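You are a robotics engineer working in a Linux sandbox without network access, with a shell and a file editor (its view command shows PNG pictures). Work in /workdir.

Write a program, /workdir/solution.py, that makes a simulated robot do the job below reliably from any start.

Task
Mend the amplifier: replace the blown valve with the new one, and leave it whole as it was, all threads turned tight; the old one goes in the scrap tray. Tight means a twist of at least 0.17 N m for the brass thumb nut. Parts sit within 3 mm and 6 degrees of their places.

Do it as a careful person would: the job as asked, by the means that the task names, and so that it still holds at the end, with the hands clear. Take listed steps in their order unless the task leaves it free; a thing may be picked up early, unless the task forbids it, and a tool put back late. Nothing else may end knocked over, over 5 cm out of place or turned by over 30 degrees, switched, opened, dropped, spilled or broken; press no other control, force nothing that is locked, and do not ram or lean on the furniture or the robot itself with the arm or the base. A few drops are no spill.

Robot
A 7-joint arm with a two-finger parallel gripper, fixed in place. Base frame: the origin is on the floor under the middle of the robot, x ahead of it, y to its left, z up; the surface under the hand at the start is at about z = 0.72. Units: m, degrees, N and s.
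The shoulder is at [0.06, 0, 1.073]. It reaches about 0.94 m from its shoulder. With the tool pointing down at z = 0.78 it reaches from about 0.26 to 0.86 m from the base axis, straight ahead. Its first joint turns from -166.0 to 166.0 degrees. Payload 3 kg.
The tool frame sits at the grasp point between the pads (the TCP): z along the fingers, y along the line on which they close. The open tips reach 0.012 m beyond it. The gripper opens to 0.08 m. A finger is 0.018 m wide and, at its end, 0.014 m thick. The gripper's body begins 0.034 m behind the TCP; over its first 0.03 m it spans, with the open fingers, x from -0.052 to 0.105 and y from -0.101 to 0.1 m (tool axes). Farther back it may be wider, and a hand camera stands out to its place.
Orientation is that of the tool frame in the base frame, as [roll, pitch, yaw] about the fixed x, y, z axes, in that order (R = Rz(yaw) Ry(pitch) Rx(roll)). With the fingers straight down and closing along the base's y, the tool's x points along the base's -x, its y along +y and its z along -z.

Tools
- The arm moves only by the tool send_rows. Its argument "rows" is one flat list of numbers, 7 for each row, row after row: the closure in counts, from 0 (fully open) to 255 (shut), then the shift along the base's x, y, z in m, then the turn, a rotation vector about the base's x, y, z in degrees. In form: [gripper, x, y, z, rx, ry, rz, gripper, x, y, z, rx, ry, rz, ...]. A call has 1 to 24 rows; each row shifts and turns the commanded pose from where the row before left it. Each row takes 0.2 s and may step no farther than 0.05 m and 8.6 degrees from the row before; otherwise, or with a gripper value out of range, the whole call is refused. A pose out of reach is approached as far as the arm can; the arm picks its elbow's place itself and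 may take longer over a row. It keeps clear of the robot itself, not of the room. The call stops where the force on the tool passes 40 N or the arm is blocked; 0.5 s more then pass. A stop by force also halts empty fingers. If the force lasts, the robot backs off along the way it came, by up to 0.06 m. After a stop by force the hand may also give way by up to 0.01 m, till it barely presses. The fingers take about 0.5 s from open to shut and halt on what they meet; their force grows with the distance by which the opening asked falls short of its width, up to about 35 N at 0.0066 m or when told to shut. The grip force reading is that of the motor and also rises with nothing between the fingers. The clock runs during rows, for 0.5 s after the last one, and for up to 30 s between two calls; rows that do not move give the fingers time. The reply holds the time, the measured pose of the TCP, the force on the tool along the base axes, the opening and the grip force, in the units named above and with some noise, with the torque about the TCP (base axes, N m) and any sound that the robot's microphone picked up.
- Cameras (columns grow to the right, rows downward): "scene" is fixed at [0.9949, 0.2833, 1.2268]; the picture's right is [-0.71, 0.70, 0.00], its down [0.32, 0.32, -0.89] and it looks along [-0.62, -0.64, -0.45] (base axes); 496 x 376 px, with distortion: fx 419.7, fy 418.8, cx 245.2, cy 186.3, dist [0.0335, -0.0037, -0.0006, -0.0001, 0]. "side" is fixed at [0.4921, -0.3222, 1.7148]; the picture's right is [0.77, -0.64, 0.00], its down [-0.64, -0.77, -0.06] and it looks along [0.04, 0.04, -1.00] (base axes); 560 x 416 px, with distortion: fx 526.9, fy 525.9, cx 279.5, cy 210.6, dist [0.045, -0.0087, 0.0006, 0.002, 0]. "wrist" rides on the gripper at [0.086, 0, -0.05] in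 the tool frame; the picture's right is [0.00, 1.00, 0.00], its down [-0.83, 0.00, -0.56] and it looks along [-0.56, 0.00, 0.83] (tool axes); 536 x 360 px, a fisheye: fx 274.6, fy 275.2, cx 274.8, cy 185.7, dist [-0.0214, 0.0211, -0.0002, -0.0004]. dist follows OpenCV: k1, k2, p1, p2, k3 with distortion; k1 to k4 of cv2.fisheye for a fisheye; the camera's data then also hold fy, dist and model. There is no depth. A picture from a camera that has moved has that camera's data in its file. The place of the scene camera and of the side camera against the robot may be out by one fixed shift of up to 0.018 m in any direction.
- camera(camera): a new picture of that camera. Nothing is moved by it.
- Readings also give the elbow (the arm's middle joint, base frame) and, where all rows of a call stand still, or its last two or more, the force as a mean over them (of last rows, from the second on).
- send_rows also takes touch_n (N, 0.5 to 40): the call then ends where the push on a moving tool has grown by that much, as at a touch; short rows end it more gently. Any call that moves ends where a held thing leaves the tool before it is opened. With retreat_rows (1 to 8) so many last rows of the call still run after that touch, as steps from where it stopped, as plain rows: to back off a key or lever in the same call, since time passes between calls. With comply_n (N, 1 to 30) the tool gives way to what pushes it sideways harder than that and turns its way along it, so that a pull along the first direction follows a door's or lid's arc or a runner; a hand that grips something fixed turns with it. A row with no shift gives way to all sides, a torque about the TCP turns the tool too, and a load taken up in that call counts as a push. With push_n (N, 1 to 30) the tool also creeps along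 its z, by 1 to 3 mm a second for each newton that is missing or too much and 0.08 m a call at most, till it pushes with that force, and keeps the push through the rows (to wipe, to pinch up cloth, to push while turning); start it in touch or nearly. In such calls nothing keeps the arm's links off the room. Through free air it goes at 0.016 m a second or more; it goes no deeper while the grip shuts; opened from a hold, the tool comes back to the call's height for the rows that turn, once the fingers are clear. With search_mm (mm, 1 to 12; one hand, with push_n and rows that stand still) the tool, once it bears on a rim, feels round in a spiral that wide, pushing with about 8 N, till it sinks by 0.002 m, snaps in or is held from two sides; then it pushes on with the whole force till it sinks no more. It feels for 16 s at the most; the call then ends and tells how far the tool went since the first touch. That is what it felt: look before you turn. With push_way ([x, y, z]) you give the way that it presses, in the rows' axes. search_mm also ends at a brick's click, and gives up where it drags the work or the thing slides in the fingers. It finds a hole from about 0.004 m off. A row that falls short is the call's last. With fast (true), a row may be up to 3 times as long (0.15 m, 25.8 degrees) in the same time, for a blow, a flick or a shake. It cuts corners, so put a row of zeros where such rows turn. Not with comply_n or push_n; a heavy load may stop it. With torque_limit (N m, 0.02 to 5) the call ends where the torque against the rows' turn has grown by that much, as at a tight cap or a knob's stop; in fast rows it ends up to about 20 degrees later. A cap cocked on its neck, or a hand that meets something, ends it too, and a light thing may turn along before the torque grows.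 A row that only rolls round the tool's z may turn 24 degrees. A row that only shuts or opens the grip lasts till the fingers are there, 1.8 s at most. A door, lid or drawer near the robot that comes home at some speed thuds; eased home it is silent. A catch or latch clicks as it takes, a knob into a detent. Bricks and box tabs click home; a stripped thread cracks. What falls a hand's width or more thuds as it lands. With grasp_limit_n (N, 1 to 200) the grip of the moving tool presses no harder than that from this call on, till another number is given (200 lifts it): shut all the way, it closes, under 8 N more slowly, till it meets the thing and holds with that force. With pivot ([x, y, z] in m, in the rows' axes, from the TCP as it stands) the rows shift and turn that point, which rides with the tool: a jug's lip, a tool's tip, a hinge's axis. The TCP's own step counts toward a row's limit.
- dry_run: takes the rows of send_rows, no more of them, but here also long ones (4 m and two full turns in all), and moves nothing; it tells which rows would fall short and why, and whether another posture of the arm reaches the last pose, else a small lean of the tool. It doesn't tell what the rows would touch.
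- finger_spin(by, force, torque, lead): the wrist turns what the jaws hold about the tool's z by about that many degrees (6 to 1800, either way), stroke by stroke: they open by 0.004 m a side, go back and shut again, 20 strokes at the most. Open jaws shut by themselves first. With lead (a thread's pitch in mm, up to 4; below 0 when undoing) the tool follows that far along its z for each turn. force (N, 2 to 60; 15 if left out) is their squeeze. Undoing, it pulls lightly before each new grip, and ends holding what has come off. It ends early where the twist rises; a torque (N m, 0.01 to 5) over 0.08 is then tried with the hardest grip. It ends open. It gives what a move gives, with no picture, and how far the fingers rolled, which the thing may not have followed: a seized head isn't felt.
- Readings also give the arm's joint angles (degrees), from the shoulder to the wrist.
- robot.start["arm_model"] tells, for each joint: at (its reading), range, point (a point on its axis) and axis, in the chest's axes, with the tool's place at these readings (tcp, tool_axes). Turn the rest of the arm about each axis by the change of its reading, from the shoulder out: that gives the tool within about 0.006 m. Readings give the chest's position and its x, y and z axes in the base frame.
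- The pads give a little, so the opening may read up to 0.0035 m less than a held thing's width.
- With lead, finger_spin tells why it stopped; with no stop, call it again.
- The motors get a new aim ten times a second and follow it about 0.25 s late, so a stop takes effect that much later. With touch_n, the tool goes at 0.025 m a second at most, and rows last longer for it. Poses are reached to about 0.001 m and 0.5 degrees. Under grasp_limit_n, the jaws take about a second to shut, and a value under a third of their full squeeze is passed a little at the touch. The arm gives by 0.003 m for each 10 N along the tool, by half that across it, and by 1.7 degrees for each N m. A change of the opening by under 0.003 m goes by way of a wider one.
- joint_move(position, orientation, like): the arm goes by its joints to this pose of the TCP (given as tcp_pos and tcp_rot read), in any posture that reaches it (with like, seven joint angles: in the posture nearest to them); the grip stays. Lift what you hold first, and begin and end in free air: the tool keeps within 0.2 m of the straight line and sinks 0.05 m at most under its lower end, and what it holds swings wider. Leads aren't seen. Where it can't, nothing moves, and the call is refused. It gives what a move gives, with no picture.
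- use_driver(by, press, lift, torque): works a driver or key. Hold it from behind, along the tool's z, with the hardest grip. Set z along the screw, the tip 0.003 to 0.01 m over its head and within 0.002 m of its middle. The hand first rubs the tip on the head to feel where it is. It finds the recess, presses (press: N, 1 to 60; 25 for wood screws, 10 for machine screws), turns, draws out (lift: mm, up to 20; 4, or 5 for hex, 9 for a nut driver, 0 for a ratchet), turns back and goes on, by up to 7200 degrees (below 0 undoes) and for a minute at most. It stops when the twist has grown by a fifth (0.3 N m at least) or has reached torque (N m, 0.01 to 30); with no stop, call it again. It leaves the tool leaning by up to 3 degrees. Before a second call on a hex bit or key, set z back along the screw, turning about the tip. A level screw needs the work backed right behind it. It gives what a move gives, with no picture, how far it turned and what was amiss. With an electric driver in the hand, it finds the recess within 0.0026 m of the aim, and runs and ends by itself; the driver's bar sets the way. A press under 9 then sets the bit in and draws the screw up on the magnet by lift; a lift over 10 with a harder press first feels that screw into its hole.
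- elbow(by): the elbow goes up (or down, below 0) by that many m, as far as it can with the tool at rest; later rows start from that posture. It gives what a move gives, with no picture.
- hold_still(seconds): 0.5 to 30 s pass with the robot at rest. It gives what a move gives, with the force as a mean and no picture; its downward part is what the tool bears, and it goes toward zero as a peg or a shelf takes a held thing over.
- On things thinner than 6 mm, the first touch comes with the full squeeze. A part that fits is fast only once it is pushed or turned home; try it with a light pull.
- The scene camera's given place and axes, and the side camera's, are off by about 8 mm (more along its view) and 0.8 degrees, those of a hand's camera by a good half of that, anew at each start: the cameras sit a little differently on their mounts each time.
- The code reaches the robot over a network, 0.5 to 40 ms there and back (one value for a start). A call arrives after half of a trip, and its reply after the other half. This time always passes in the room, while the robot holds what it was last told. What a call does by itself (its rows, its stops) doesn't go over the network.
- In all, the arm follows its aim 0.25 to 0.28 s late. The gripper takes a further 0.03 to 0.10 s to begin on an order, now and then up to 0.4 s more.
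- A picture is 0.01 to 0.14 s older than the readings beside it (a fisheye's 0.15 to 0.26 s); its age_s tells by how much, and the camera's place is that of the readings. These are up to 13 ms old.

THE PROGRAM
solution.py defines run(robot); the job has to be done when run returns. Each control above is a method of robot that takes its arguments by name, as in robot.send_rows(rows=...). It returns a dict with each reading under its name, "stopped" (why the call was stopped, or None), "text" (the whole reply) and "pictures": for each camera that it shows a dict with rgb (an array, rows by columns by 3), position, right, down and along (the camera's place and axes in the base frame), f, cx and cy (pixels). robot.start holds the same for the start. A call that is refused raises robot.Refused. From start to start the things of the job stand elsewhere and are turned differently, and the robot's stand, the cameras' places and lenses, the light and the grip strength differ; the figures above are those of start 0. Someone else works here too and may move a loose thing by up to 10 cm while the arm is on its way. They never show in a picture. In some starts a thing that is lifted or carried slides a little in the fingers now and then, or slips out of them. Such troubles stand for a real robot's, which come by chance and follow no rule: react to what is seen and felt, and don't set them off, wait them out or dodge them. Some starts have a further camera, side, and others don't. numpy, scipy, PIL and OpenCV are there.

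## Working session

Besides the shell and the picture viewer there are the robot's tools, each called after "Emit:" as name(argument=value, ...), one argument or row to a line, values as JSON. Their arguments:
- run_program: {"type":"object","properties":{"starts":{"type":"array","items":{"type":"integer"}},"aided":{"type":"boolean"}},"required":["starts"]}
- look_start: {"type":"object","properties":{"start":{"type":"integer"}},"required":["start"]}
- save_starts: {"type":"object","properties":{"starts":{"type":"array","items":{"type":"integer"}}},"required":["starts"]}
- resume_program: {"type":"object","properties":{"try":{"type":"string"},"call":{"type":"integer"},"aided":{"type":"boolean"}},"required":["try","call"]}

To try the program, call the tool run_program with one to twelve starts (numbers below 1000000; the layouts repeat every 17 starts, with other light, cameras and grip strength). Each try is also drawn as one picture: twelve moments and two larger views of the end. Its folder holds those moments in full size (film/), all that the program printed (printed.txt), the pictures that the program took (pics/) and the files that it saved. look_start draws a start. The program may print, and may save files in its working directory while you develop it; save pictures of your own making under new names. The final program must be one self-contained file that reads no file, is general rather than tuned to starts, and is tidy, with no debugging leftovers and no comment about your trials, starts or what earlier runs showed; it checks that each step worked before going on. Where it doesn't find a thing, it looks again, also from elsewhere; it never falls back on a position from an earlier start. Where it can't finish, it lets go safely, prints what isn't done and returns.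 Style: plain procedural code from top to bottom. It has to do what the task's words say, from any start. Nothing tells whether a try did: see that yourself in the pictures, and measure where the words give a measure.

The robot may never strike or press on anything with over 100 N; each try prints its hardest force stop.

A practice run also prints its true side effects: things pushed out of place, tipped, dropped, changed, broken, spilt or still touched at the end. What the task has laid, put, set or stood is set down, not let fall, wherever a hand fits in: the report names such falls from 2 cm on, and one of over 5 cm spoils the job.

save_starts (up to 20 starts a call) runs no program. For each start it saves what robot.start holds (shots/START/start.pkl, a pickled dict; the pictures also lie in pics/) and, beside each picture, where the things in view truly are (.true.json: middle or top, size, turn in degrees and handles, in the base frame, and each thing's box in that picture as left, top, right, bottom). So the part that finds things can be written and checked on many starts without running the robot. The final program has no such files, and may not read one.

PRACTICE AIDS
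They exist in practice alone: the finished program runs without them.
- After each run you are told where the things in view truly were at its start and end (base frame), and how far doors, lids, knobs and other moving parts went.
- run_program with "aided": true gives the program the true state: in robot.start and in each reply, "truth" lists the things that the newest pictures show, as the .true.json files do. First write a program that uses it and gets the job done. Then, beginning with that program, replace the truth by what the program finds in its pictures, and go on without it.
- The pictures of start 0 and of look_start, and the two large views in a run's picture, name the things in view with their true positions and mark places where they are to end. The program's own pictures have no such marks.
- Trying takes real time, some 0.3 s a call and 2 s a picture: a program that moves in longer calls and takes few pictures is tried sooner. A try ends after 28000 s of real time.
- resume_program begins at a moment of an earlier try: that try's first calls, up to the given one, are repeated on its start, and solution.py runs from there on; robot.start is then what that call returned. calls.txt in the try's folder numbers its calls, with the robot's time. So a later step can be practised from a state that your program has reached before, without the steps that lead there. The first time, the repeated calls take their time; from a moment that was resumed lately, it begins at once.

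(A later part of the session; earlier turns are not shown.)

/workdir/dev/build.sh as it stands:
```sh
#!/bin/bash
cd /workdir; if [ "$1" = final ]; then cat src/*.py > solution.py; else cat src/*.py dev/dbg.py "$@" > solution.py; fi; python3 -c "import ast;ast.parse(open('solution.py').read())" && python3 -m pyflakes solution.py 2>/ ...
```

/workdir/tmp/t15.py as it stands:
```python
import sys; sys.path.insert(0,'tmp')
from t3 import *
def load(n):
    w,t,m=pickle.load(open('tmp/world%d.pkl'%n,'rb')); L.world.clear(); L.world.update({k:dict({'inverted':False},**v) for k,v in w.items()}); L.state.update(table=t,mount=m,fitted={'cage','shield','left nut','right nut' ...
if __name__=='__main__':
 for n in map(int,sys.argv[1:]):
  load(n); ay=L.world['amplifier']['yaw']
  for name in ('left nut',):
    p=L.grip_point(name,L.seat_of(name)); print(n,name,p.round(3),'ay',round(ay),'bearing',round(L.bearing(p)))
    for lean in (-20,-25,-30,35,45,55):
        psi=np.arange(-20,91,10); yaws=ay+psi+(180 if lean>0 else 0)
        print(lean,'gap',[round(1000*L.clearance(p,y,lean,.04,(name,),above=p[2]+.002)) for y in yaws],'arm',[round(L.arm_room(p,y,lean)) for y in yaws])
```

```bash
cd /workdir && cat src/f_handle.py
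```

```text
# ---------------------------------------------------------------- picking up and setting down

def surface(name, place):
    """Points on a thing, in the base frame."""
    points = []
    for x, y, half_x, half_y, radius, bottom, top in SOLIDS[kind(name)]:
        spans = (x - half_x - 0.8 * radius, x + half_x + 0.8 * radius), (y - half_y - 0.8 * radius, y + half_y + 0.8 * radius), (bottom, top)
        points.append(block(*[np.linspace(low, high, int((high - low) / 0.022) + 2) for low, high in spans]))
    return placed(name, place, np.vstack(points))


def grip_point(name, place):
    if place["lying"]:
        return place["at"] + 0.01 * heading(place["yaw"]) + (size(name)[0] + 0.0055) * UP
    if place["inverted"]:
        return place["at"] + 0.004 * heading(place["yaw"]) + max(0.016, size(name)[1] / 2) * UP
    return place["at"] + GRIPS[kind(name)][0] * UP


def roomiest(name, point, yaws, lean, slack=3.0):
    """Of the yaws, the first ones preferred, the one that leaves hand and arm most room; None if there is none."""
    best, best_yaw = -np.inf, None
    for rank, yaw in enumerate(yaws):
        arm = min(arm_room(point + rise * UP, yaw, lean) for rise in (0.0, 0.1))
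        gap = clearance(point, yaw, lean, GRIPS[kind(name)][2], (name,)) if arm > slack else 0.0
        value = 1000.0 * min(gap, 0.015) + 0.3 * min(arm, 20.0) - 0.1 * rank
        if gap > 0.003 and value > best:
            best, best_yaw = value, yaw
    return best_yaw


def all_round(yaw, step=15):
    return [yaw + turn for turn in sorted(range(step - 180, 181, step), key=abs)]


def grip_yaw(name, place, lean=0.0):
    """How to turn the hand for a thing, or None. A long one is gripped the same way round each time, if that can be done."""
    for yaws in ([place["yaw"]], [place["yaw"] + 180.0]) if name == "cage" or place["lying"] else [all_round(place["yaw"], 10)]:
        yaw = roomiest(name, grip_point(name, place), yaws, lean, 5.0)
        if yaw is not None:
            return yaw
    return None


def seat_yaw(name, lean=0.0):
    yaw = grip_yaw(name, seat_of(name), lean)
    if yaw is None:
        raise Trouble(f"there is no room for the hand at the seat of the {name}")
    return yaw


def free_places(name, yaws):
    """Places on the bare table, the nearest first, that keep well away from the other things."""
    grid, room = state["table"]
    spots = grid[::2, ::2].reshape(-1, 3)
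    out = np.linalg.norm((spots - SHOULDER)[:, :2], axis=1)
    cost = np.linalg.norm(spots - world["amplifier"]["at"], axis=1) + 3.0 * np.maximum(np.abs(out - 0.52) - 0.06, 0.0)
    cost += 2.0 * np.maximum(0.08 - room[::2, ::2].ravel(), 0.0)
    for other in ("new valve", "tray"):
        if other in world and other != name:
            cost += 3.0 * np.maximum(0.24 - np.linalg.norm(spots - world[other]["at"], axis=1), 0.0)
    usable = np.flatnonzero((out > 0.36) & (out < 0.7) & (room[::2, ::2].ravel() > 0.03))
    for margin in (0.06, 0.035):
        for spot in spots[usable[np.argsort(cost[usable])]]:
            for yaw in yaws:
                place = thing(spot, yaw, *state["posture"])
                points = surface(name, place)
                cells = np.clip(np.round((points - grid[0, 0])[:, :2] / 0.01).astype(int), 0, len(grid) - 1)
                if room[cells[:, 0], cells[:, 1]].min() > 0.7 * margin and all(
                        distance_to(other, world[other], points).min() > margin for other in world if other != name):
                    yield place


def is_held():
    return state["width"] > 0.005


def fits_jaws(name):
    return abs(state["width"] - GRIPS[kind(name)][1]) < 0.004


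def grasp(name, point, yaw, lean, opening=None):
    """Come down round a thing after a last look, and shut the jaws on it; with an opening given, any hold will do."""
    row(width=opening or GRIPS[kind(name)][2])
    travel(point + 0.045 * UP, yaw, lean)
    confirm("amplifier" if name in state["fitted"] else name)
    settle(point + 0.045 * UP, yaw, lean)
    state["unsure"].add(name)
    if not move(point, yaw, lean, 0.003, touch_n=4.0):
        raise Trouble(f"the fingers met something beside the {name}")
    settle(point, yaw, lean)
    jaws(0.0, GRIPS[kind(name)][3])
    if not (is_held() if opening else fits_jaws(name)):
        raise Trouble(f"the fingers did not close on the {name}")
    state["unsure"].remove(name)


def lift(name, place):
    """Draw the gripped thing straight up; from here on it is the hand's load."""
    to_tool = state["turn"].inv()
    foot = to_tool.apply(place["at"] - state["tcp"]) * (1.0, 0.0, 1.0)
    state.update(held=name, foot=foot, load=to_tool.apply(surface(name, place) - place["at"]) + foot,
                 twist=state["yaw"] - place["yaw"] if place["lying"] else 0.0, posture=(place["lying"], place["inverted"]))
    state["fitted"].discard(name)
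    del world[name]
    raised = shift(0.02 * UP, step=0.003) and shift((GRIPS[kind(name)][4] - 0.02) * UP, step=0.01)
    if not (raised and is_held()):
        raise Trouble(f"the {name} did not come up with the hand")


def release(name, place):
    """Open the jaws on a thing that now rests at a place, and rise clear of it."""
    if not is_held():
        raise Trouble(f"the {name} has left the fingers")
    del state["held"], state["load"]
    world[name] = place
    jaws(min(0.08, max(GRIPS[kind(name)][2], state["width"] + 0.012)), GRIPS[kind(name)][3])
    if not shift(0.045 * UP, step=0.012):
        raise Trouble(f"the hand did not come free of the {name}")


def set_down(name, place, yaw, lean):
    goal = place["at"] - attitude(yaw, lean).apply(state["foot"])
    travel(goal + 0.03 * UP, yaw, lean)
    settle(goal + 0.03 * UP, yaw, lean)
    if not touch_down(0.04) or state["tcp"][2] - goal[2] > 0.02:
        grid, room = state["table"]
        room[np.linalg.norm((grid - goal)[..., :2], axis=-1) < 0.06] = 0.0
        raise Trouble(f"the {name} did not come to rest")
    release(name, dict(place, at=at_height(state["tcp"] + state["turn"].apply(state["foot"]), place["at"][2])))


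def park(name, lean=None):
    """Set the held thing down on a free part of the table; one that is not upright, so that it can be tipped up there."""
    lean = round(state["lean"]) if lean is None else lean
    for place in free_places(name, all_round(state["yaw"] - state["twist"], 45)):
        yaw = place["yaw"] + state["twist"]
        grips = [(place["at"] - attitude(yaw, lean).apply(state["foot"]), [yaw], lean)]
        grips += [(grip_point(name, place), [place["yaw"]], ASLANT)] if any(state["posture"]) else []
        if all(roomiest(name, *grip, 20.0) is not None for grip in grips):
            return set_down(name, place, yaw, lean)
    raise Trouble(f"there is no free place for the {name}")


def odd_grips(name, place):
    """Grips for a cramped or far thing, the better kinds first: leaning, then off its middle, then along its length."""
    middle = at_height(place["at"], grip_point(name, place)[2])
    points = surface(name, place)
    if name == "cage":
        turns = [(0, 180)]
    elif place["lying"]:
        turns = [(0, 180), (15, -15, 165, 195), (90, -90), range(0, 360, 15) if kind(name) == "nut" else (80, 100, -80, -100)]
    else:
        turns = [range(0, 360, 10)]
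    for group, offsets, lean in product(turns, ((0.0,), (-0.004, 0.004)), (0.0, -10.0, -20.0, -30.0, 30.0, 45.0)):
        choices = []
        for turn, offset in product(group, offsets):
            yaw = place["yaw"] + turn
            girth = np.ptp(points @ heading(yaw + 90.0)) + 0.4 * size(name)[0] if place["lying"] else GRIPS[kind(name)][1]
            point, opening = middle + offset * heading(yaw), min(girth + 0.012, 0.08)
            if min(arm_room(point + rise * UP, yaw, lean) for rise in (0.0, 0.1)) > 8.0:
                choices.append((clearance(point, yaw, lean, opening, (name,)), (point, yaw, lean, opening)))
        yield from (grip for gap, grip in sorted(choices, key=lambda one: -one[0]) if gap > 0.002)


def bring_over(name):
    """Take a thing from a cramped or far place to a free one; false if the hand has no room for that."""
    place = world[name]
    grip = next(odd_grips(name, place), None)
    if grip is None:
        return False
    grasp(name, *grip)
    lift(name, place)
    park(name)
    state["fallen"].discard(name)
    find(name)
    return True


def tip_up(name):
    """Grip a thing aslant and give it a quarter turn: from upside down to lying, or from lying to upright."""
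    place, (radius, height) = world[name], size(name)
    if place["inverted"]:
        place["yaw"] = grip_yaw(name, place, ASLANT) or place["yaw"]
    point = grip_point(name, place)
    if roomiest(name, point, [place["yaw"]], ASLANT, 5.0) is None:
        return False
    grasp(name, point, place["yaw"], ASLANT)
    below = (-radius, 0.0, height / 2) if place["inverted"] else (-height / 2, 0.0, radius)
    foot = state["turn"].inv().apply(local(place, below) - state["tcp"]) * (1.0, 0.0, 1.0)
    lift(name, place)
    state.update(foot=foot, posture=(place["inverted"], False))
    park(name, ASLANT - 90.0 if place["lying"] and kind(name) != "nut" else -30.0)
    find(name)
    return True


def gather():
    """Find whatever may have tumbled, and get it off the amplifier."""
    for name in sorted(state["fallen"]):
        if name in state["unsure"]:
            find(name)
        if world[name]["at"][2] < TABLE + 0.03:
            state["fallen"].remove(name)
        else:
            bring_over(name)


def fetch(name, lean=0.0):
    """Pick a thing up from the table, upright."""
    if name in state["unsure"]:
        find(name)
    for _ in range(6):
        place = world[name]
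        upright = not (place["lying"] or place["inverted"])
        yaw = grip_yaw(name, place, lean) if upright else None
        if yaw is not None:
            grasp(name, grip_point(name, place), yaw, lean)
            return lift(name, place)
        if (upright or not tip_up(name)) and not bring_over(name):
            raise Trouble(f"there is no room for the hand at the {name}")
    raise Trouble(f"the {name} does not stand")


# ---------------------------------------------------------------- seating parts

def seat_of(name):
    return thing(on_amplifier(*SEATS[name]), world["amplifier"]["yaw"])


def likeliest(misses):
    """Where to try a seat next, along the tool's x and y from where it should be, after misses at such offsets."""
    offsets = square_grid((0.0, 0.0), 0.005, 0.0002)[..., :2]
    odds = (1.0 + np.sum((offsets / (0.002, 0.0016)) ** 2, axis=-1)) ** -2.0
    for miss in misses:
        odds *= 1.0 - 0.93 * (np.linalg.norm(offsets - miss, axis=-1) < 0.0008)
    return offsets[np.unravel_index(blur(odds, 3.0).argmax(), odds.shape)]


def seat(name, yaw, lean):
    """Lower the held part onto its seat, feeling round for it where it catches on the rim."""
    place, rest = seat_of(name), THREAD if kind(name) == "nut" else 0.0
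    goal = place["at"] - attitude(yaw, lean).apply(state["foot"])
    over = goal + GRIPS[kind(name)][4] * UP
    travel(over, yaw, lean)
    if name != "cage":
        confirm("amplifier")
    settle(over, yaw, lean)
    move(goal + (RIM + 0.004) * UP, yaw, lean, 0.002, touch_n=3.0)
    hover = max(state["tcp"][2], goal[2] + RIM + 0.002)
    if hover > goal[2] + RIM + 0.012:
        raise Trouble(f"the {name} caught on its way down")
    snaps, state["snapped"], misses = kind(name) in ("valve", "shield"), False, []
    force, sunk = (16.0, 0.004) if kind(name) == "valve" else (2.5, (RIM + rest) / 2)
    axes = np.array([heading(yaw), heading(yaw + 90.0)])
    for _ in range(30 if snaps else 2):
        shift((hover - state["tcp"][2]) * UP, step=0.005)
        settle(at_height(goal + likeliest(misses) @ axes, hover), yaw, lean, 0.0003)
        touch_down(hover - goal[2] + 0.01, force)
        if not is_held():
            break
        if not snaps and state["tcp"][2] - goal[2] > sunk:
            send([row()] * 3, push_n=5.5, search_mm=5, push_way=[0, 0, -1])
        if snaps and not state["snapped"] and state["tcp"][2] - goal[2] < 0.008:
            send([row()] * 8, push_n=force + 5.0)
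        if state["snapped"] or (not snaps and -0.004 < state["tcp"][2] - goal[2] < sunk):
            release(name, place)
            state["fitted"].add(name)
            return
        misses.append(axes @ (state["tcp"] - goal))
        hover = max(hover, state["tcp"][2] + 0.0015)
    raise Trouble(f"the {name} did not go onto its seat")


def top_height(name):
    """Feel with the shut fingers how far a fitted part's top is above where it should be."""
    place = seat_of(name)
    yaw = seat_yaw(name)
    top = place["at"] + (size(name)[1] + 0.0123) * UP + 0.005 * heading(yaw + 90.0)
    row(width=0.0)
    travel(top + 0.035 * UP, yaw)
    move(top + 0.02 * UP, yaw, 0.0, 0.005)
    touch_down(0.03)
    height = state["tcp"][2] - top[2]
    shift(0.03 * UP)
    return height
```

```bash
cd /workdir && cat src/g_steps.py; (python3 tmp/mock.py > tmp/mock.out 2>&1 &) ; nproc
```

```text
# ---------------------------------------------------------------- turning the nuts

def nut_room(name):
    """A nut's grip point, a lean that clears the cage, the best yaw, and the two ends of a stroke."""
    point, choices = grip_point(name, seat_of(name)), []
    yaws = bearing(point) + np.arange(-115.0, 206.0, 5.0)
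    for rank, lean in enumerate((-30.0, -26.0, -22.0, 38.0, 45.0, 52.0)):
        arm = np.array([min(arm_room(point + rise * UP, yaw, lean) for rise in (0.0, 0.05)) for yaw in yaws])
        pushes = np.sign(lean) * np.array([0.0, PAD_MIDDLE - STROKE, PAD_MIDDLE + STROKE])
        gaps = np.array([[clearance(point + push * heading(yaw), yaw, lean, 0.038, (name,), above=point[2] + 0.002) if room > 3.0 else 0.0
                          for push in pushes] for yaw, room in zip(yaws, arm)])
        values = 1000.0 * np.minimum(gaps.min(axis=1), 0.003) + 0.5 * np.minimum(arm, 18.0) - 0.2 * rank
        labels, count = ndimage.label(gaps[:, 0] > 0.0015)
        for span in (np.flatnonzero(labels == label) for label in range(1, count + 1)):
            best = max(span, key=lambda index: values[index] - 0.1 * abs(index - span.mean()))
            choices += [(values[best] + 1.5 * min(len(span), 8), lean, yaws[span], yaws[best])] if len(span) > 2 else []
    if not choices:
        raise Trouble(f"there is no room for the hand at the {name}")
    _, lean, span, yaw = max(choices, key=lambda one: one[0])
    return point, lean, yaw, max(span[0], span.mean() - 18.0), min(span[-1], span.mean() + 18.0)


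def roll_nut(name, point, yaw, lean, rounds):
    """Roll a nut between the loose pads, stroking it with each in turn: about five rounds undo it by a turn."""
    short = min(0.001 * state["knocks"][name], 0.003)
    along, across = (STROKE - short) * np.sign(rounds) * heading(yaw), 0.0036 * heading(yaw + 90.0)
    rise = np.clip(0.0002 * (state["rolled"][name] + rounds / 2), 0.0, THREAD)
    settle(point + rise * UP + (PAD_MIDDLE + short) * np.sign(lean) * heading(yaw), yaw, lean, 0.0008)
    strokes = [row(width=0.027), row(along - across)]
    strokes += [row(-2 * along), row(2 * across), row(2 * along), row(-2 * across)] * abs(rounds)
    if not send(strokes + [row(across - along)]):
        state["knocks"][name] += 1
        raise Trouble(f"the hand was stopped at the {name}")
    state["rolled"][name] += rounds


def regrip_nut(name, point, yaw, lean):
    """Turn the open jaws round a nut to a yaw and shut them; gives the grip point as the jaws have centred it."""
    jaws(0.034)
    move(point, yaw, lean)
    settle(point, yaw, lean)
    jaws(0.0)
    if not fits_jaws(name):
        raise Trouble(f"the fingers did not close on the {name}")
    return centred(point)


def centred(point):
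    """The point, moved along the jaws' line to where the gripped thing has drawn the hand."""
    across = heading(state["yaw"] + 90.0)
    return point + across * ((state["tcp"] - point) @ across)


def twist_nut(degrees):
    """Turn the gripped nut clockwise in small steps; true if it withstood well over the twist asked for."""
    twists, count = [], max(4, int(degrees / 5.0))
    for _ in range(count):
        if not shift((0.0, 0.0, 0.0), (0.0, 0.0, -degrees / count)):
            raise Trouble("the hand was stopped at the nut")
        twists.append(state["reply"]["torque"][2])
        if len(twists) > 1 and np.mean(twists[-2:]) > 0.34:
            break
    return np.mean(sorted(twists)[-2:]) > 0.26


# ---------------------------------------------------------------- the steps of the job

def take_off_nut(name):
    if name not in state["fitted"]:
        return
    check_amplifier()
    point, lean, yaw, low, high = nut_room(name)
    grasp(name, point, low, lean)
    point = centred(point)
    shift((0.0, 0.0, 0.0), (0.0, 0.0, high - low))
    jaws(0.034)
    move(point, yaw, lean)
    while state["rolled"][name] < 25:
        roll_nut(name, point, yaw, lean, 5)
    for _ in range(8):
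        roll_nut(name, point, yaw, lean, 3)
        regrip_nut(name, point + THREAD * UP, yaw, lean)
        before = force_now()[2]
        shift(0.003 * UP, step=0.001)
        if force_now()[2] - before > -3.0:
            lift(name, thing(state["tcp"] - GRIPS["nut"][0] * UP, yaw))
            return park(name, lean)
        shift(-0.003 * UP)
        jaws(0.034)
    raise Trouble(f"the {name} does not come off")


def take_out(name, lean=0.0):
    """Lift a part off the amplifier."""
    check_amplifier()
    place = seat_of(name)
    grasp(name, grip_point(name, place), seat_yaw(name, lean), lean)
    lift(name, place)


def take_off(name):
    if name in state["fitted"]:
        take_out(name)
        park(name, 0.0)


def tray_pose(name, leans):
    """A place in the tray that the hand reaches, with its yaw and the first of the leans that serves."""
    tray = world["tray"]
    spots = local(tray, block(np.arange(-0.03, 0.031, 0.015), (-0.015, 0.0, 0.015), (0.004,)))
    for lean in leans:
        for spot in sorted(spots, key=lambda one: apart(one, tray["at"])):
            point = spot + GRIPS["valve"][0] * UP
            yaw = roomiest(name, point, all_round(bearing(spot)), lean, 12.0)
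            if yaw is not None:
                return thing(spot, yaw), yaw, lean
    raise Trouble("the tray is out of reach")


def scrap(name):
    if "tray" in state["unsure"]:
        find("tray")
    if name not in state["fitted"] and np.all(np.abs(within(world["tray"], world[name]["at"])[:2]) < (0.05, 0.038)):
        return
    place, yaw, lean = tray_pose(name, (0.0, -10.0, -20.0, -30.0))
    if name in state["fitted"]:
        take_out(name, lean)
    else:
        fetch(name, lean)
    travel(grip_point(name, place) + 0.07 * UP, yaw, lean)
    confirm("tray")
    set_down(name, place, yaw, lean)
    if not attempt(confirm, "tray"):
        state["unsure"].add(name)
        state["fallen"].add(name)
        raise Trouble(f"the {name} may have missed the tray")


def put_on(name):
    if name in state["fitted"]:
        take_off(name)
    check_amplifier()
    fetch(name)
    seat(name, seat_yaw(name), 0.0)
    if abs(top_height(name)) > 0.003:
        raise Trouble(f"the {name} does not sit right")


def put_on_nut(name):
    check_amplifier()
    point, lean, yaw, low, high = nut_room(name)
    if name not in state["fitted"]:
        fetch(name, lean)
        seat(name, yaw, lean)
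        state["rolled"][name] = 33
    grasp(name, point + np.clip(0.0002 * state["rolled"][name], 0.0, THREAD) * UP, yaw, lean)
    point = centred(point)
    jaws(0.034)
    while state["rolled"][name] > 3:
        roll_nut(name, point, yaw, lean, -5)
    firm = 0
    for _ in range(10):
        if not firm:
            roll_nut(name, point, yaw, lean, -4)
        regrip_nut(name, point, high, lean)
        firm += twist_nut(high - low)
        jaws(0.034)
        move(point, yaw, lean)
        if firm == 2:
            jaws(0.04)
            shift(0.045 * UP, step=0.012)
            return
    raise Trouble(f"the {name} does not come tight")


def let_go():
    """Leave the hand empty and clear after a step went wrong."""
    name = state.get("held")
    if name and is_held():
        shift(np.clip(TABLE + DECK + sum(GRIPS[kind(name)][::4]) - state["tcp"][2], 0.0, GRIPS[kind(name)][4]) * UP, step=0.005)
    for _ in range(3):
        if "held" in state and is_held() and attempt(park, name):
            return
    if "held" in state:
        if is_held():
            touch_down(0.3)
        world[name] = thing(at_height(state["tcp"], support(name, state["tcp"])))
        state["unsure"].add(name)
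        state["fallen"].add(name)
        del state["held"], state["load"]
    jaws(min(0.08, max(state["width"] + 0.015, 0.035)))
    if clearance(state["tcp"], state["yaw"], state["lean"], state["width"], (name,)) < 0.02:
        shift(0.045 * UP, step=0.01)


def withdraw(_):
    travel(high_point(bearing(state["tcp"])), bearing(state["tcp"]))


def run(robot):
    state.clear()
    world.clear()
    state.update(robot=robot, closure=0.0, mount=np.zeros(6), unsure=set(), fallen=set(), doubted={}, rolled=Counter(),
                 knocks=Counter(), fitted={"left nut", "right nut", "cage", "shield", "blown valve"})
    note(robot.start)
    steps = [(survey, "parts", "find"), (take_off_nut, "left nut", "take off"), (take_off_nut, "right nut", "take off"),
             (take_off, "cage", "take off"), (take_off, "shield", "take off"), (scrap, "blown valve", "scrap"),
             (put_on, "new valve", "put in"), (put_on, "shield", "put on"), (put_on, "cage", "put on"),
             (put_on_nut, "left nut", "do up"), (put_on_nut, "right nut", "do up"), (withdraw, "hand", "withdraw")]
    for number, (step, name, _) in enumerate(steps):
        for _ in range(6):
            if attempt(gather) and attempt(step, name):
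                break
            attempt(let_go)
        else:
            print("Not done: " + ", ".join(f"{verb} the {part}" for _, part, verb in steps[number:]) + ".")
            return
    print("The amplifier is mended.")
2
```

```bash
cd /workdir && python3 tmp/mock2.py '[40,52,122,56,63,66,131,134]' 2>&1 | tail -20 | cut -c1-200; sleep 100; cat tmp/mock.out | cut -c1-200 | tail -30
```

```text
40 amp r0.59 rel -45 valve r0.62 L rel -28 tray r0.84 t547 OK
52 amp r0.55 rel -37 valve r0.77 L rel 45 tray r0.77 t547 OK
122 amp r0.65 rel -112 valve r0.71 L rel 166 tray r0.72 t547 OK
56 amp r0.47 rel -21 valve r0.70  rel -80 tray r0.77 t14 FAIL Trouble: there is no room for the hand at the left nut.
63 amp r0.68 rel -17 valve r0.64  rel 99 tray r0.75 t87 FAIL Trouble: there is no room for the hand at the right nut.
66 amp r0.76 rel -139 valve r0.69 L rel -136 tray r0.81 t15 FAIL Trouble: there is no room for the hand at the left nut.
131 amp r0.70 rel -12 valve r0.67  rel -139 tray r0.68 t90 FAIL Trouble: there is no room for the hand at the right nut.
134 amp r0.74 rel -140 valve r0.72  rel -42 tray r0.84 t15 FAIL Trouble: there is no room for the hand at the left nut.
The amplifier is mended.
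19 t504 cpu 8 lef(0.01,-0.13 r0.50) rig(0.15,-0.12 r0.46) cag(0.25,0.01 r0.58) shi(-0.04,-0.21 r0.46) blo(0.18,0.21 r0.79)
The amplifier is mended.
37 t502 cpu 8 lef(0.04,-0.13 r0.56) rig(0.06,-0.22 r0.47) cag(-0.07,-0.28 r0.47) shi(0.14,-0.17 r0.51) blo(0.27,0.01 r0.70)
The amplifier is mended.
21 t490 cpu 7 lef(0.07,-0.14 r0.52) rig(0.16,-0.10 r0.53) cag(-0.01,-0.19 r0.52) shi(0.24,-0.07 r0.55) blo(0.22,0.17 r0.79)
The amplifier is mended.
39 t514 cpu 8 lef(0.02,-0.13 r0.46) rig(0.11,-0.13 r0.54) cag(-0.41,0.22 r0.47) shi(-0.15,0.19 r0.51) blo(0.13,0.26 r0.75)
The amplifier is mended.
23 t495 cpu 7 lef(0.01,-0.13 r0.52) rig(0.09,-0.13 r0.57) cag(0.05,-0.23 r0.46) shi(-0.08,-0.13 r0.49) blo(0.24,0.04 r0.78)
The amplifier is mended.
41 t509 cpu 8 lef(0.03,-0.13 r0.51) rig(0.10,-0.17 r0.46) cag(0.21,-0.20 r0.45) shi(-0.04,-0.19 r0.46) blo(0.25,0.04 r0.70) new(-0.21,-0.26 r0.47)
The amplifier is mended.
42 t484 cpu 8 lef(0.07,-0.13 r0.45) rig(0.21,-0.02 r0.51) cag(0.31,-0.01 r0.52) shi(0.18,-0.10 r0.43) blo(0.20,0.23 r0.76)
The amplifier is mended.
43 t483 cpu 8 lef(0.08,-0.14 r0.47) rig(0.14,-0.19 r0.46) cag(0.29,-0.18 r0.56) shi(-0.21,0.01 r0.58) blo(0.24,0.03 r0.69)
The amplifier is mended.
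44 t483 cpu 8 lef(0.01,-0.13 r0.46) rig(-0.08,-0.14 r0.49) cag(0.21,-0.10 r0.46) shi(-0.15,-0.20 r0.48) blo(0.22,0.15 r0.70)
The amplifier is mended.
28 t540 cpu 8 lef(0.21,0.04 r0.47) rig(0.21,0.12 r0.54) cag(0.30,0.23 r0.60) shi(-0.02,-0.40 r0.52) blo(0.04,0.31 r0.79)
The amplifier is mended.
46 t506 cpu 7 lef(-0.05,-0.13 r0.51) rig(-0.03,-0.21 r0.49) cag(-0.02,-0.35 r0.48) shi(-0.20,-0.02 r0.45) blo(0.20,-0.17 r0.72)
The amplifier is mended.
47 t494 cpu 7 lef(-0.00,-0.17 r0.58) rig(0.09,-0.17 r0.57) cag(-0.02,-0.27 r0.48) shi(0.18,-0.21 r0.55) blo(0.24,0.03 r0.79)
The amplifier is mended.
48 t497 cpu 8 lef(-0.00,-0.13 r0.53) rig(-0.10,-0.12 r0.49) cag(0.04,-0.23 r0.46) shi(-0.20,-0.12 r0.47) blo(0.24,0.01 r0.78)
The amplifier is mended.
32 t556 cpu 7 lef(0.18,-0.12 r0.57) rig(0.16,-0.22 r0.49) cag(0.28,-0.08 r0.59) shi(0.02,-0.35 r0.46) blo(0.24,0.15 r0.82) newL(0.08,-0.15 r0.58) new(0.08,-0.15 r0.58)
The amplifier is mended.
33 t504 cpu 8 lef(-0.04,-0.12 r0.49) rig(0.05,-0.12 r0.56) cag(-0.26,-0.02 r0.46) shi(0.12,-0.18 r0.58) blo(0.26,0.02 r0.81)
```

```bash
cd /workdir && cp -r src tmp/src_0015 && dev/build.sh; grep -n "def inspect\|def grasp" solution.py
```

```text
874:def inspect(name, around, views=ASKANCE):
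1035:def grasp(name, point, yaw, lean, opening=None):
```

Emit:
run_program(
  starts=[34,28,47,48,32,16,45,58],
  aided=true,
)

```text
start 34: the program ran to its end; ended at 802 s after 519 calls; force stops 0; side effects: none; picture: runs/045_start34/film.png
truly, at the start (base frame, m): practice amplifier middle [0.621, -0.231, 0.775], turned -76.0 degrees; valve cage middle [0.592, -0.238, 0.812], turned -76.0 degrees; tall output valve middle [0.593, -0.242, 0.807], turned -76.0 degrees; tall output valve middle [0.602, -0.281, 0.807], turned -76.0 degrees; new valve middle [0.684, -0.026, 0.748], turned -18.0 degrees; valve shield middle [0.581, -0.195, 0.799], turned -76.0 degrees; brass thumb nut middle [0.566, -0.135, 0.777], turned -76.0 degrees; brass thumb nut middle [0.617, -0.341, 0.777], turned -76.0 degrees; blown valve middle [0.581, -0.195, 0.797], turned -76.0 degrees; scrap tray top [0.587, -0.484, 0.724], turned 3.0 degrees; spare valve holder middle [0.594, -0.016, 0.733], turned -74.0 degrees
truly, at the end (base frame, m): practice amplifier middle [0.62, -0.231, 0.775], turned -76.0 degrees; valve cage middle [0.591, -0.239, 0.812], turned -77.0 degrees; tall output valve middle [0.592, -0.242, 0.807], turned -76.0 degrees; tall output valve middle [0.601, -0.281, 0.807], turned -76.0 degrees; new valve middle [0.58, -0.194, 0.797], turned -145.0 degrees; valve shield middle [0.58, -0.195, 0.799], turned -77.0 degrees; brass thumb nut middle [0.566, -0.135, 0.777], turned 97.0 degrees; brass thumb nut middle [0.616, -0.341, 0.777], turned -114.0 degrees; blown valve middle [0.589, -0.484, 0.752], turned -12.0 degrees; scrap tray top [0.587, -0.484, 0.724], turned 3.0 degrees; scrap tray middle [0.587, -0.484, 0.734], turned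 3.0 degrees; spare valve holder middle [0.594, -0.016, 0.733], turned -74.0 degrees; boom microphone middle [0.83, -0.47, 1.007], turned 90.0 degrees
The amplifier is mended.

start 28: the program ran to its end; ended at 965 s after 1068 calls; force stops 1, the hardest at 40 N; side effects: none; picture: runs/045_start28/film.png
truly, at the start (base frame, m): practice amplifier middle [0.546, 0.374, 0.775], turned -105.0 degrees; valve cage middle [0.517, 0.382, 0.812], turned -105.0 degrees; tall output valve middle [0.516, 0.378, 0.807], turned -105.0 degrees; tall output valve middle [0.505, 0.339, 0.807], turned -105.0 degrees; new valve middle [0.375, 0.462, 0.748], turned -67.0 degrees; valve shield middle [0.528, 0.424, 0.799], turned -105.0 degrees; brass thumb nut middle [0.545, 0.484, 0.777], turned -105.0 degrees; brass thumb nut middle [0.489, 0.28, 0.777], turned -105.0 degrees; scrap tray top [0.823, 0.276, 0.724], turned -104.0 degrees
truly, at the end (base frame, m): practice amplifier middle [0.544, 0.374, 0.775], turned -105.0 degrees; valve cage middle [0.515, 0.381, 0.812], turned -105.0 degrees; tall output valve middle [0.514, 0.378, 0.807], turned -105.0 degrees; tall output valve middle [0.503, 0.34, 0.807], turned -105.0 degrees; new valve middle [0.527, 0.425, 0.797], turned 159.0 degrees; valve shield middle [0.527, 0.424, 0.799], turned -105.0 degrees; brass thumb nut middle [0.543, 0.484, 0.777], turned 18.0 degrees; brass thumb nut middle [0.487, 0.28, 0.777], turned 26.0 degrees; blown valve middle [0.801, 0.248, 0.752], turned 48.0 degrees; scrap tray top [0.823, 0.276, 0.724], turned -104.0 degrees
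Trouble: the hand was stopped at the right nut.
The amplifier is mended.

start 47: the program ran to its end; ended at 813 s after 532 calls; force stops 0; side effects: none; picture: runs/045_start47/film.png
truly, at the start (base frame, m): practice amplifier middle [0.689, 0.447, 0.775], turned -59.0 degrees; valve cage middle [0.663, 0.432, 0.812], turned -59.0 degrees; tall output valve middle [0.666, 0.429, 0.807], turned -59.0 degrees; tall output valve middle [0.686, 0.394, 0.807], turned -59.0 degrees; new valve middle [0.509, 0.607, 0.756], turned -16.0 degrees; valve shield middle [0.641, 0.47, 0.799], turned -59.0 degrees; brass thumb nut middle [0.61, 0.523, 0.777], turned -59.0 degrees; brass thumb nut middle [0.717, 0.341, 0.777], turned -59.0 degrees; scrap tray top [0.812, 0.237, 0.724], turned -40.0 degrees; spare valve holder middle [0.503, 0.568, 0.733], turned -30.0 degrees
truly, at the end (base frame, m): practice amplifier middle [0.689, 0.446, 0.775], turned -59.0 degrees; valve cage middle [0.663, 0.429, 0.812], turned -59.0 degrees; tall output valve middle [0.665, 0.427, 0.807], turned -59.0 degrees; tall output valve middle [0.685, 0.393, 0.807], turned -59.0 degrees; new valve middle [0.64, 0.468, 0.797], turned -75.0 degrees; valve shield middle [0.64, 0.468, 0.799], turned -59.0 degrees; brass thumb nut middle [0.609, 0.521, 0.777], turned -35.0 degrees; brass thumb nut middle [0.717, 0.339, 0.777], turned -157.0 degrees; blown valve middle [0.812, 0.238, 0.752], turned 18.0 degrees; scrap tray top [0.812, 0.237, 0.724], turned -40.0 degrees
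The amplifier is mended.

start 48: the program ran to its end; ended at 832 s after 543 calls; force stops 0; side effects: none; picture: runs/045_start48/film.png
truly, at the start (base frame, m): practice amplifier middle [0.299, 0.626, 0.775], turned 2.0 degrees; valve cage middle [0.3, 0.596, 0.812], turned 2.0 degrees; tall output valve middle [0.304, 0.596, 0.807], turned 2.0 degrees; tall output valve middle [0.344, 0.597, 0.807], turned 2.0 degrees; new valve middle [0.055, 0.732, 0.748], turned -70.0 degrees; valve shield middle [0.256, 0.595, 0.799], turned 2.0 degrees; brass thumb nut middle [0.194, 0.593, 0.777], turned 2.0 degrees; brass thumb nut middle [0.406, 0.599, 0.777], turned 2.0 degrees; blown valve middle [0.256, 0.595, 0.797], turned 2.0 degrees; scrap tray top [0.534, 0.616, 0.724], turned 7.0 degrees
truly, at the end (base frame, m): practice amplifier middle [0.299, 0.624, 0.775], turned 2.0 degrees; valve cage middle [0.301, 0.594, 0.812], turned 1.0 degrees; tall output valve middle [0.304, 0.594, 0.807], turned 2.0 degrees; tall output valve middle [0.344, 0.595, 0.807], turned 2.0 degrees; new valve middle [0.257, 0.593, 0.797], turned -68.0 degrees; valve shield middle [0.256, 0.593, 0.799], turned 2.0 degrees; brass thumb nut middle [0.194, 0.591, 0.777], turned 169.0 degrees; brass thumb nut middle [0.406, 0.597, 0.777], turned -14.0 degrees; blown valve middle [0.534, 0.618, 0.752], turned 52.0 degrees; scrap tray top [0.534, 0.616, 0.724], turned 7.0 degrees; spare valve holder middle [0.101, 0.598, 0.733], turned -2.0 degrees; scrap tray middle [0.534, 0.616, 0.734], turned 7.0 degrees
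Trouble: the right nut did not come up with the hand.
The amplifier is mended.

start 32: the program ran to its end; ended at 971 s after 632 calls; force stops 0; side effects: none; picture: runs/045_start32/film.png
truly, at the start (base frame, m): practice amplifier middle [0.743, 0.371, 0.775], turned -89.0 degrees; valve cage middle [0.713, 0.371, 0.812], turned -89.0 degrees; tall output valve middle [0.713, 0.367, 0.807], turned -89.0 degrees; tall output valve middle [0.713, 0.327, 0.807], turned -89.0 degrees; new valve middle [0.585, 0.434, 0.731], turned -136.0 degrees; valve shield middle [0.712, 0.415, 0.799], turned -89.0 degrees; brass thumb nut middle [0.711, 0.477, 0.777], turned -89.0 degrees; brass thumb nut middle [0.714, 0.265, 0.777], turned -89.0 degrees; scrap tray top [0.89, 0.138, 0.724], turned -43.0 degrees; spare valve holder middle [0.521, 0.491, 0.733], turned -46.0 degrees
truly, at the end (base frame, m): practice amplifier middle [0.741, 0.371, 0.775], turned -89.0 degrees; valve cage middle [0.711, 0.371, 0.812], turned -89.0 degrees; tall output valve middle [0.711, 0.366, 0.807], turned -89.0 degrees; tall output valve middle [0.711, 0.326, 0.807], turned -89.0 degrees; new valve middle [0.71, 0.415, 0.797], turned -105.0 degrees; valve shield middle [0.71, 0.414, 0.799], turned -89.0 degrees; brass thumb nut middle [0.709, 0.476, 0.777], turned 38.0 degrees; brass thumb nut middle [0.712, 0.264, 0.777], turned 16.0 degrees; blown valve middle [0.869, 0.139, 0.752], turned -16.0 degrees; scrap tray top [0.89, 0.138, 0.724], turned -43.0 degrees; spare valve holder middle [0.521, 0.491, 0.733], turned -46.0 degrees
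The amplifier is mended.

start 16: the program ran to its end; ended at 807 s after 520 calls; force stops 0; side effects: none; picture: runs/045_start16/film.png
truly, at the start (base frame, m): practice amplifier middle [0.614, 0.291, 0.775], turned -23.0 degrees; valve cage middle [0.602, 0.264, 0.812], turned -23.0 degrees; tall output valve middle [0.606, 0.262, 0.807], turned -23.0 degrees; tall output valve middle [0.643, 0.246, 0.807], turned -23.0 degrees; new valve middle [0.676, 0.485, 0.748], turned -35.0 degrees; valve shield middle [0.562, 0.281, 0.799], turned -23.0 degrees; brass thumb nut middle [0.505, 0.306, 0.777], turned -23.0 degrees; brass thumb nut middle [0.7, 0.222, 0.777], turned -23.0 degrees; blown valve middle [0.562, 0.281, 0.797], turned -23.0 degrees; scrap tray top [0.861, 0.194, 0.724], turned -47.0 degrees
truly, at the end (base frame, m): practice amplifier middle [0.614, 0.291, 0.775], turned -23.0 degrees; valve cage middle [0.602, 0.264, 0.812], turned -23.0 degrees; tall output valve middle [0.606, 0.261, 0.807], turned -23.0 degrees; tall output valve middle [0.643, 0.246, 0.807], turned -23.0 degrees; new valve middle [0.562, 0.281, 0.797], turned -89.0 degrees; valve shield middle [0.562, 0.281, 0.799], turned -23.0 degrees; brass thumb nut middle [0.505, 0.305, 0.777], turned -153.0 degrees; brass thumb nut middle [0.7, 0.221, 0.777], turned 173.0 degrees; blown valve middle [0.85, 0.205, 0.752], turned -41.0 degrees; scrap tray top [0.861, 0.194, 0.724], turned -47.0 degrees
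The amplifier is mended.

start 45: the program ran to its end; ended at 939 s after 1041 calls; force stops 0; side effects: none; picture: runs/045_start45/film.png
truly, at the start (base frame, m): practice amplifier middle [0.546, 0.374, 0.775], turned -105.0 degrees; valve cage middle [0.517, 0.382, 0.812], turned -105.0 degrees; tall output valve middle [0.516, 0.378, 0.807], turned -105.0 degrees; tall output valve middle [0.505, 0.339, 0.807], turned -105.0 degrees; new valve middle [0.375, 0.462, 0.748], turned -67.0 degrees; valve shield middle [0.528, 0.424, 0.799], turned -105.0 degrees; brass thumb nut middle [0.545, 0.484, 0.777], turned -105.0 degrees; brass thumb nut middle [0.489, 0.28, 0.777], turned -105.0 degrees; blown valve middle [0.528, 0.424, 0.797], turned -105.0 degrees; scrap tray top [0.823, 0.276, 0.724], turned -104.0 degrees
truly, at the end (base frame, m): practice amplifier middle [0.544, 0.373, 0.775], turned -105.0 degrees; valve cage middle [0.517, 0.382, 0.812], turned -105.0 degrees; tall output valve middle [0.514, 0.377, 0.807], turned -105.0 degrees; tall output valve middle [0.504, 0.339, 0.807], turned -105.0 degrees; new valve middle [0.527, 0.423, 0.797], turned 161.0 degrees; valve shield middle [0.527, 0.424, 0.799], turned -105.0 degrees; brass thumb nut middle [0.544, 0.483, 0.777], turned 164.0 degrees; brass thumb nut middle [0.488, 0.279, 0.777], turned 100.0 degrees; blown valve middle [0.805, 0.244, 0.752], turned 46.0 degrees; scrap tray top [0.823, 0.276, 0.724], turned -104.0 degrees
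The amplifier is mended.

start 58: the program ran to its end; ended at 863 s after 559 calls; force stops 0; side effects: none; picture: runs/045_start58/film.png
truly, at the start (base frame, m): practice amplifier middle [0.719, -0.107, 0.775], turned -106.0 degrees; valve cage middle [0.69, -0.099, 0.812], turned -106.0 degrees; tall output valve middle [0.689, -0.103, 0.807], turned -106.0 degrees; tall output valve middle [0.678, -0.142, 0.807], turned -106.0 degrees; new valve middle [0.581, 0.189, 0.731], turned -176.0 degrees; valve shield middle [0.702, -0.057, 0.799], turned -106.0 degrees; brass thumb nut middle [0.718, 0.003, 0.777], turned -106.0 degrees; brass thumb nut middle [0.661, -0.201, 0.777], turned -106.0 degrees; scrap tray top [0.663, -0.347, 0.724], turned -84.0 degrees
truly, at the end (base frame, m): practice amplifier middle [0.718, -0.108, 0.775], turned -106.0 degrees; valve cage middle [0.689, -0.101, 0.812], turned -106.0 degrees; tall output valve middle [0.688, -0.104, 0.807], turned -106.0 degrees; tall output valve middle [0.677, -0.142, 0.807], turned -106.0 degrees; new valve middle [0.701, -0.058, 0.797], turned -36.0 degrees; valve shield middle [0.701, -0.057, 0.799], turned -106.0 degrees; brass thumb nut middle [0.717, 0.002, 0.777], turned -53.0 degrees; brass thumb nut middle [0.661, -0.202, 0.777], turned 21.0 degrees; blown valve middle [0.666, -0.345, 0.752], turned -59.0 degrees; scrap tray top [0.663, -0.347, 0.724], turned -84.0 degrees; boom microphone middle [0.83, -0.32, 1.007], turned 90.0 degrees; scrap tray middle [0.663, -0.347, 0.734], turned -84.0 degrees; spare valve holder middle [0.61, 0.107, 0.733], turned -87.0 degrees
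Trouble: the hand was stopped on its way.
The amplifier is mended.
```

```bash
cd /workdir; for s in 28 48 58; do echo "#### $s"; grep -n -B6 -A14 '^!!' runs/045_start$s/log.txt | cut -c1-220; done
```

```text
#### 28
119-   hop True x 0.7 y 0.4 z 13.7 [-1.1, -0.6, 1.2] [-0.03, 0.02, 0.02]
120-   send t838 c507 [0.488  0.2782 0.7928] y68 l-26 F [-0.34, 0.1, 3.77] Tz 0.03 w 0.0231 q3 38 q6 -9 ['the tool went since the first touch: [0.0006, -0.0022, -0.0079]', 'row 3: it sank and bears again, or is held from
121-  release (0.4873 0.2797 0.770 y254.8) t838 c507 [ 0.7 -1.4  5.9] y68 l-26 F [-0.34, 0.1, 3.77] Tz 0.03 w 0.0231 q3 38 q6 -9 ['the tool went since the first touch: [0.0006, -0.0022, -0.0079]', 'row 3: it sank and bea
122-  confirm amplifier w038 0.48 near 0.49 at 1.5 e 0.2 -30.9 y-0.2 
123-  grasped t854 c521 [ 0.7 -1.  -0.3] y68 l-26 F [0.66, -0.11, -0.02] Tz 0.0 w 0.0233 q3 38 q6 -9 
124-   send t903 c545 [0.4892 0.2785 0.785 ] y68 l-26 F [-1.5, 0.5, 0.7] Tz 0.01 w 0.0279 q3 34 q6 -10 ['row 9: the force on the tool passed its limit at 40 N']
125:!! put_on_nut:right nut/roll_nut:right nut: the hand was stopped at the right nut t903 c545 [0.4892 0.2785 0.785 ] y68 l-26 F [-1.5, 0.5, 0.7] Tz 0.01 w 0.0279 q3 34 q6 -10 ['row 9: the force on the tool passed its l
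126-let_go t903 c545 [0.4892 0.2785 0.785 ] y68 l-26 F [-1.5, 0.5, 0.7] Tz 0.01 w 0.0279 q3 34 q6 -10 ['row 9: the force on the tool passed its limit at 40 N']
127-== put_on_nut right nut t906 c547 real 1341
128-  amp w039 (0.5146 0.3816 0.720 y254.7) 0.77 e 0.4 -30.3 y-0.3
129-  nut_room [-26.  68.  28.  64.]
130-  confirm amplifier w040 0.71 near 0.71 at 0.0 e 0.4 -30.3 y-0.3 
131-  grasped t930 c560 [ 0.3 -0.   0.3] y68 l-26 F [1.28, -0.39, 0.42] Tz 0.13 w 0.0238 q3 36 q6 -11 
132-  regrip t942 c568 [-0.5  0.5  0.1] y64 l-26 F [-1.26, 0.53, 0.34] Tz 0.14 w 0.0239 q3 33 q6 -12 
133-  twist True [0.24, 0.1, 0.15, 0.0, 0.13, 0.35, 0.49]
134-  regrip t954 c581 [ 0.   1.2 -0.1] y64 l-26 F [-0.45, 0.76, 0.26] Tz 0.06 w 0.0229 q3 32 q6 -13 
135-  twist True [0.48, 0.44]
136-END t 965.1 real 1403
#### 48
104-== put_on_nut right nut t647 c389 real 917
105-  amp w036 (0.2999 0.5944 0.720 y2.0) 0.75 e -0.2 -30.7 y-0.0
106-  nut_room [-30. 150. 132. 168.]
107-  confirm right nut w037 0.65 near 0.65 at 0.0 e -0.3 -0.1 tz 0.727 tilt 0 ty -102.0 
108-  grasped t666 c399 [-0.2  0.2 -0.5] y150 l-30 F [0.25, 0.0, 0.13] Tz 0.04 w 0.023 q3 38 q6 14 
109-   send t669 c400 [0.2111 0.4642 0.7564] y150 l-30 F [-0.3, 0.2, -0.2] Tz -0.01 w 0.0001 q3 40 q6 16 ['row 7: the held thing left the tool']
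110:!! put_on_nut:right nut/lift:right nut: the right nut did not come up with the hand t669 c400 [0.2111 0.4642 0.7564] y150 l-30 F [-0.3, 0.2, -0.2] Tz -0.01 w 0.0001 q3 40 q6 16 ['row 7: the held thing left the tool']
111-let_go t669 c400 [0.2111 0.4642 0.7564] y150 l-30 F [-0.3, 0.2, -0.2] Tz -0.01 w 0.0001 q3 40 q6 16 ['row 7: the held thing left the tool']
112-== find right nut t671 c402 real 938
113-  cand right nut w039 1.14(0.2126 0.4627 0.720 y0.0) 0.79(0.2141 0.4597 0.720 y162.0 L)
114-  inspect right nut True (0.2114 0.4629 0.720 y0.0) e -0.6 -0.1 tz 0.727 tilt 0 ty -102.0
115-== put_on_nut right nut t693 c412 real 961
116-  amp w042 (0.3000 0.5942 0.720 y1.9) 0.75 e -0.0 -30.8 y-0.1
117-  nut_room [-30. 150. 132. 168.]
118-  confirm right nut w043 0.56 near 0.56 at 0.0 e -0.6 -0.1 tz 0.727 tilt 0 ty -102.0 
119-  grasped t714 c423 [-0.   0.4 -0.2] y20 l-30 F [0.27, -0.31, 0.12] Tz 0.01 w 0.0238 q3 -47 q6 -9 
120-  lifted t717 c425 [0.2097 0.4632 0.7716] y20 l-30 F [0.0, -0.4, 0.4] Tz 0.0 w 0.0238 q3 -50 q6 -6 
121-  confirm amplifier w044 0.43 near 0.52 at 1.5 e -0.0 -30.8 y-0.1 held e 0.5 -0.6 tz 0.812 tilt 0 ty 28.0 foot z 0.805
122-   hop True x 0.3 y 1.2 z 13.8 [-0.2, 0.7, -0.5] [0.01, 0.01, 0.02]
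123-   send t742 c440 [0.4063 0.5979 0.7928] y150 l-30 F [-0.57, -0.44, 3.86] Tz 0.0 w 0.0239 q3 -8 q6 57 ['the tool went since the first touch: [0.0012, 0.0006, -0.008]', 'row 3: it sank and bears again, or is held from
124-  release (0.4059 0.5977 0.770 y1.9) t742 c440 [0.5 0.1 6. ] y150 l-30 F [-0.57, -0.44, 3.86] Tz 0.0 w 0.0239 q3 -8 q6 57 ['the tool went since the first touch: [0.0012, 0.0006, -0.008]', 'row 3: it sank and bears ag
#### 58
27-  grasped t169 c93 [ 0.3 -0.1 -0.1] y28 l-30 F [0.44, -0.03, 0.59] Tz -0.01 w 0.0241 q3 11 q6 18 
28-  regrip t217 c118 [ 0.2  0.5 -0.8] y47 l-30 F [0.13, 0.03, 0.21] Tz 0.02 w 0.0239 q3 9 q6 30 
29-  force [0.27 0.04 0.15]
30-  force [ 0.17  0.07 -0.45]
31-  lifted t223 c123 [ 0.6617 -0.2012  0.8317] y47 l-30 F [0.4, -1.1, -1.0] Tz -0.01 w 0.0239 q3 8 q6 33 
32-   send t228 c124 [ 0.5002 -0.1496  0.7681] y46 l-30 F [0.18, -0.1, -0.54] Tz -0.01 w 0.0 q3 13 q6 23 ['row 20: the held thing left the tool']
33:!! take_off_nut:right nut/park:right nut/park:right nut/set_down:right nut/travel: the hand was stopped on its way t228 c124 [ 0.5002 -0.1496  0.7681] y46 l-30 F [0.18, -0.1, -0.54] Tz -0.01 w 0.0 q3 13 q6 23 ['row 20
34-let_go t228 c124 [ 0.5002 -0.1496  0.7681] y46 l-30 F [0.18, -0.1, -0.54] Tz -0.01 w 0.0 q3 13 q6 23 ['row 20: the held thing left the tool']
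35-== find right nut t229 c125 real 335
36-  cand right nut w018 1.14(0.5002 -0.1511 0.720 y0.0) 0.78(0.4987 -0.1541 0.720 y78.0 L)
37-  inspect right nut True (0.5005 -0.1510 0.720 y0.0) e 0.5 1.0 tz 0.727 tilt 0 ty 53.0
38-== take_off_nut right nut t252 c135 real 371
39-== take_off cage t252 c135 real 371
40-  amp w021 (0.6898 -0.0988 0.720 y254.5) 0.77 e -0.3 -29.4 y-0.5
41-  confirm amplifier w022 0.41 near 0.41 at 0.0 e -0.3 -29.4 y-0.5 
42-  grasped t272 c147 [0.3 0.5 0.5] y-105 l-0 F [0.16, -0.05, 0.24] Tz -0.02 w 0.0517 q3 -36 q6 45 
43-  lifted t276 c149 [ 0.6888 -0.0984  0.9358] y-105 l-0 F [-0.4, -0.7, -2.3] Tz -0.03 w 0.0517 q3 -42 q6 53 
44-  release (0.4420 -0.2484 0.720 y-60.3) t287 c152 [0.  0.  0.2] y-60 l-0 F [0.2, 0.1, -1.3] Tz 0.03 w 0.0517 q3 -34 q6 22 ['row 3: touch']
45-== take_off shield t289 c154 real 427
46-  amp w023 (0.6898 -0.0990 0.720 y254.5) 0.76 e -0.2 -29.3 y-0.5
47-  confirm amplifier w024 0.66 near 0.66 at 0.0 e -0.2 -29.3 y-0.5 
```

```bash
cd /workdir && grep '^==' runs/045_start45/log.txt | cut -c1-100; grep '^==' runs/045_start16/log.txt | cut -c1-100
```

```text
== survey parts t0 c0 real -0
== find new valve t17 c13 real 27
== find tray t24 c17 real 37
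== take_off_nut left nut t32 c21 real 47
== take_off_nut right nut t136 c77 real 201
== take_off cage t248 c143 real 412
== take_off shield t316 c168 real 645
== scrap blown valve t363 c194 real 704
== put_on new valve t423 c224 real 770
== put_on shield t489 c264 real 851
== put_on cage t608 c363 real 992
== put_on_nut left nut t674 c401 real 1067
== put_on_nut right nut t802 c481 real 1224
== survey parts t0 c0 real -0
== find new valve t19 c13 real 32
== find tray t28 c17 real 43
== take_off_nut left nut t35 c21 real 52
== take_off_nut right nut t134 c76 real 195
== take_off cage t239 c136 real 352
== take_off shield t284 c162 real 426
== scrap blown valve t326 c187 real 485
== put_on new valve t366 c210 real 548
== put_on shield t420 c244 real 619
== put_on cage t475 c276 real 694
== put_on_nut left nut t533 c307 real 767
== put_on_nut right nut t672 c394 real 948
```

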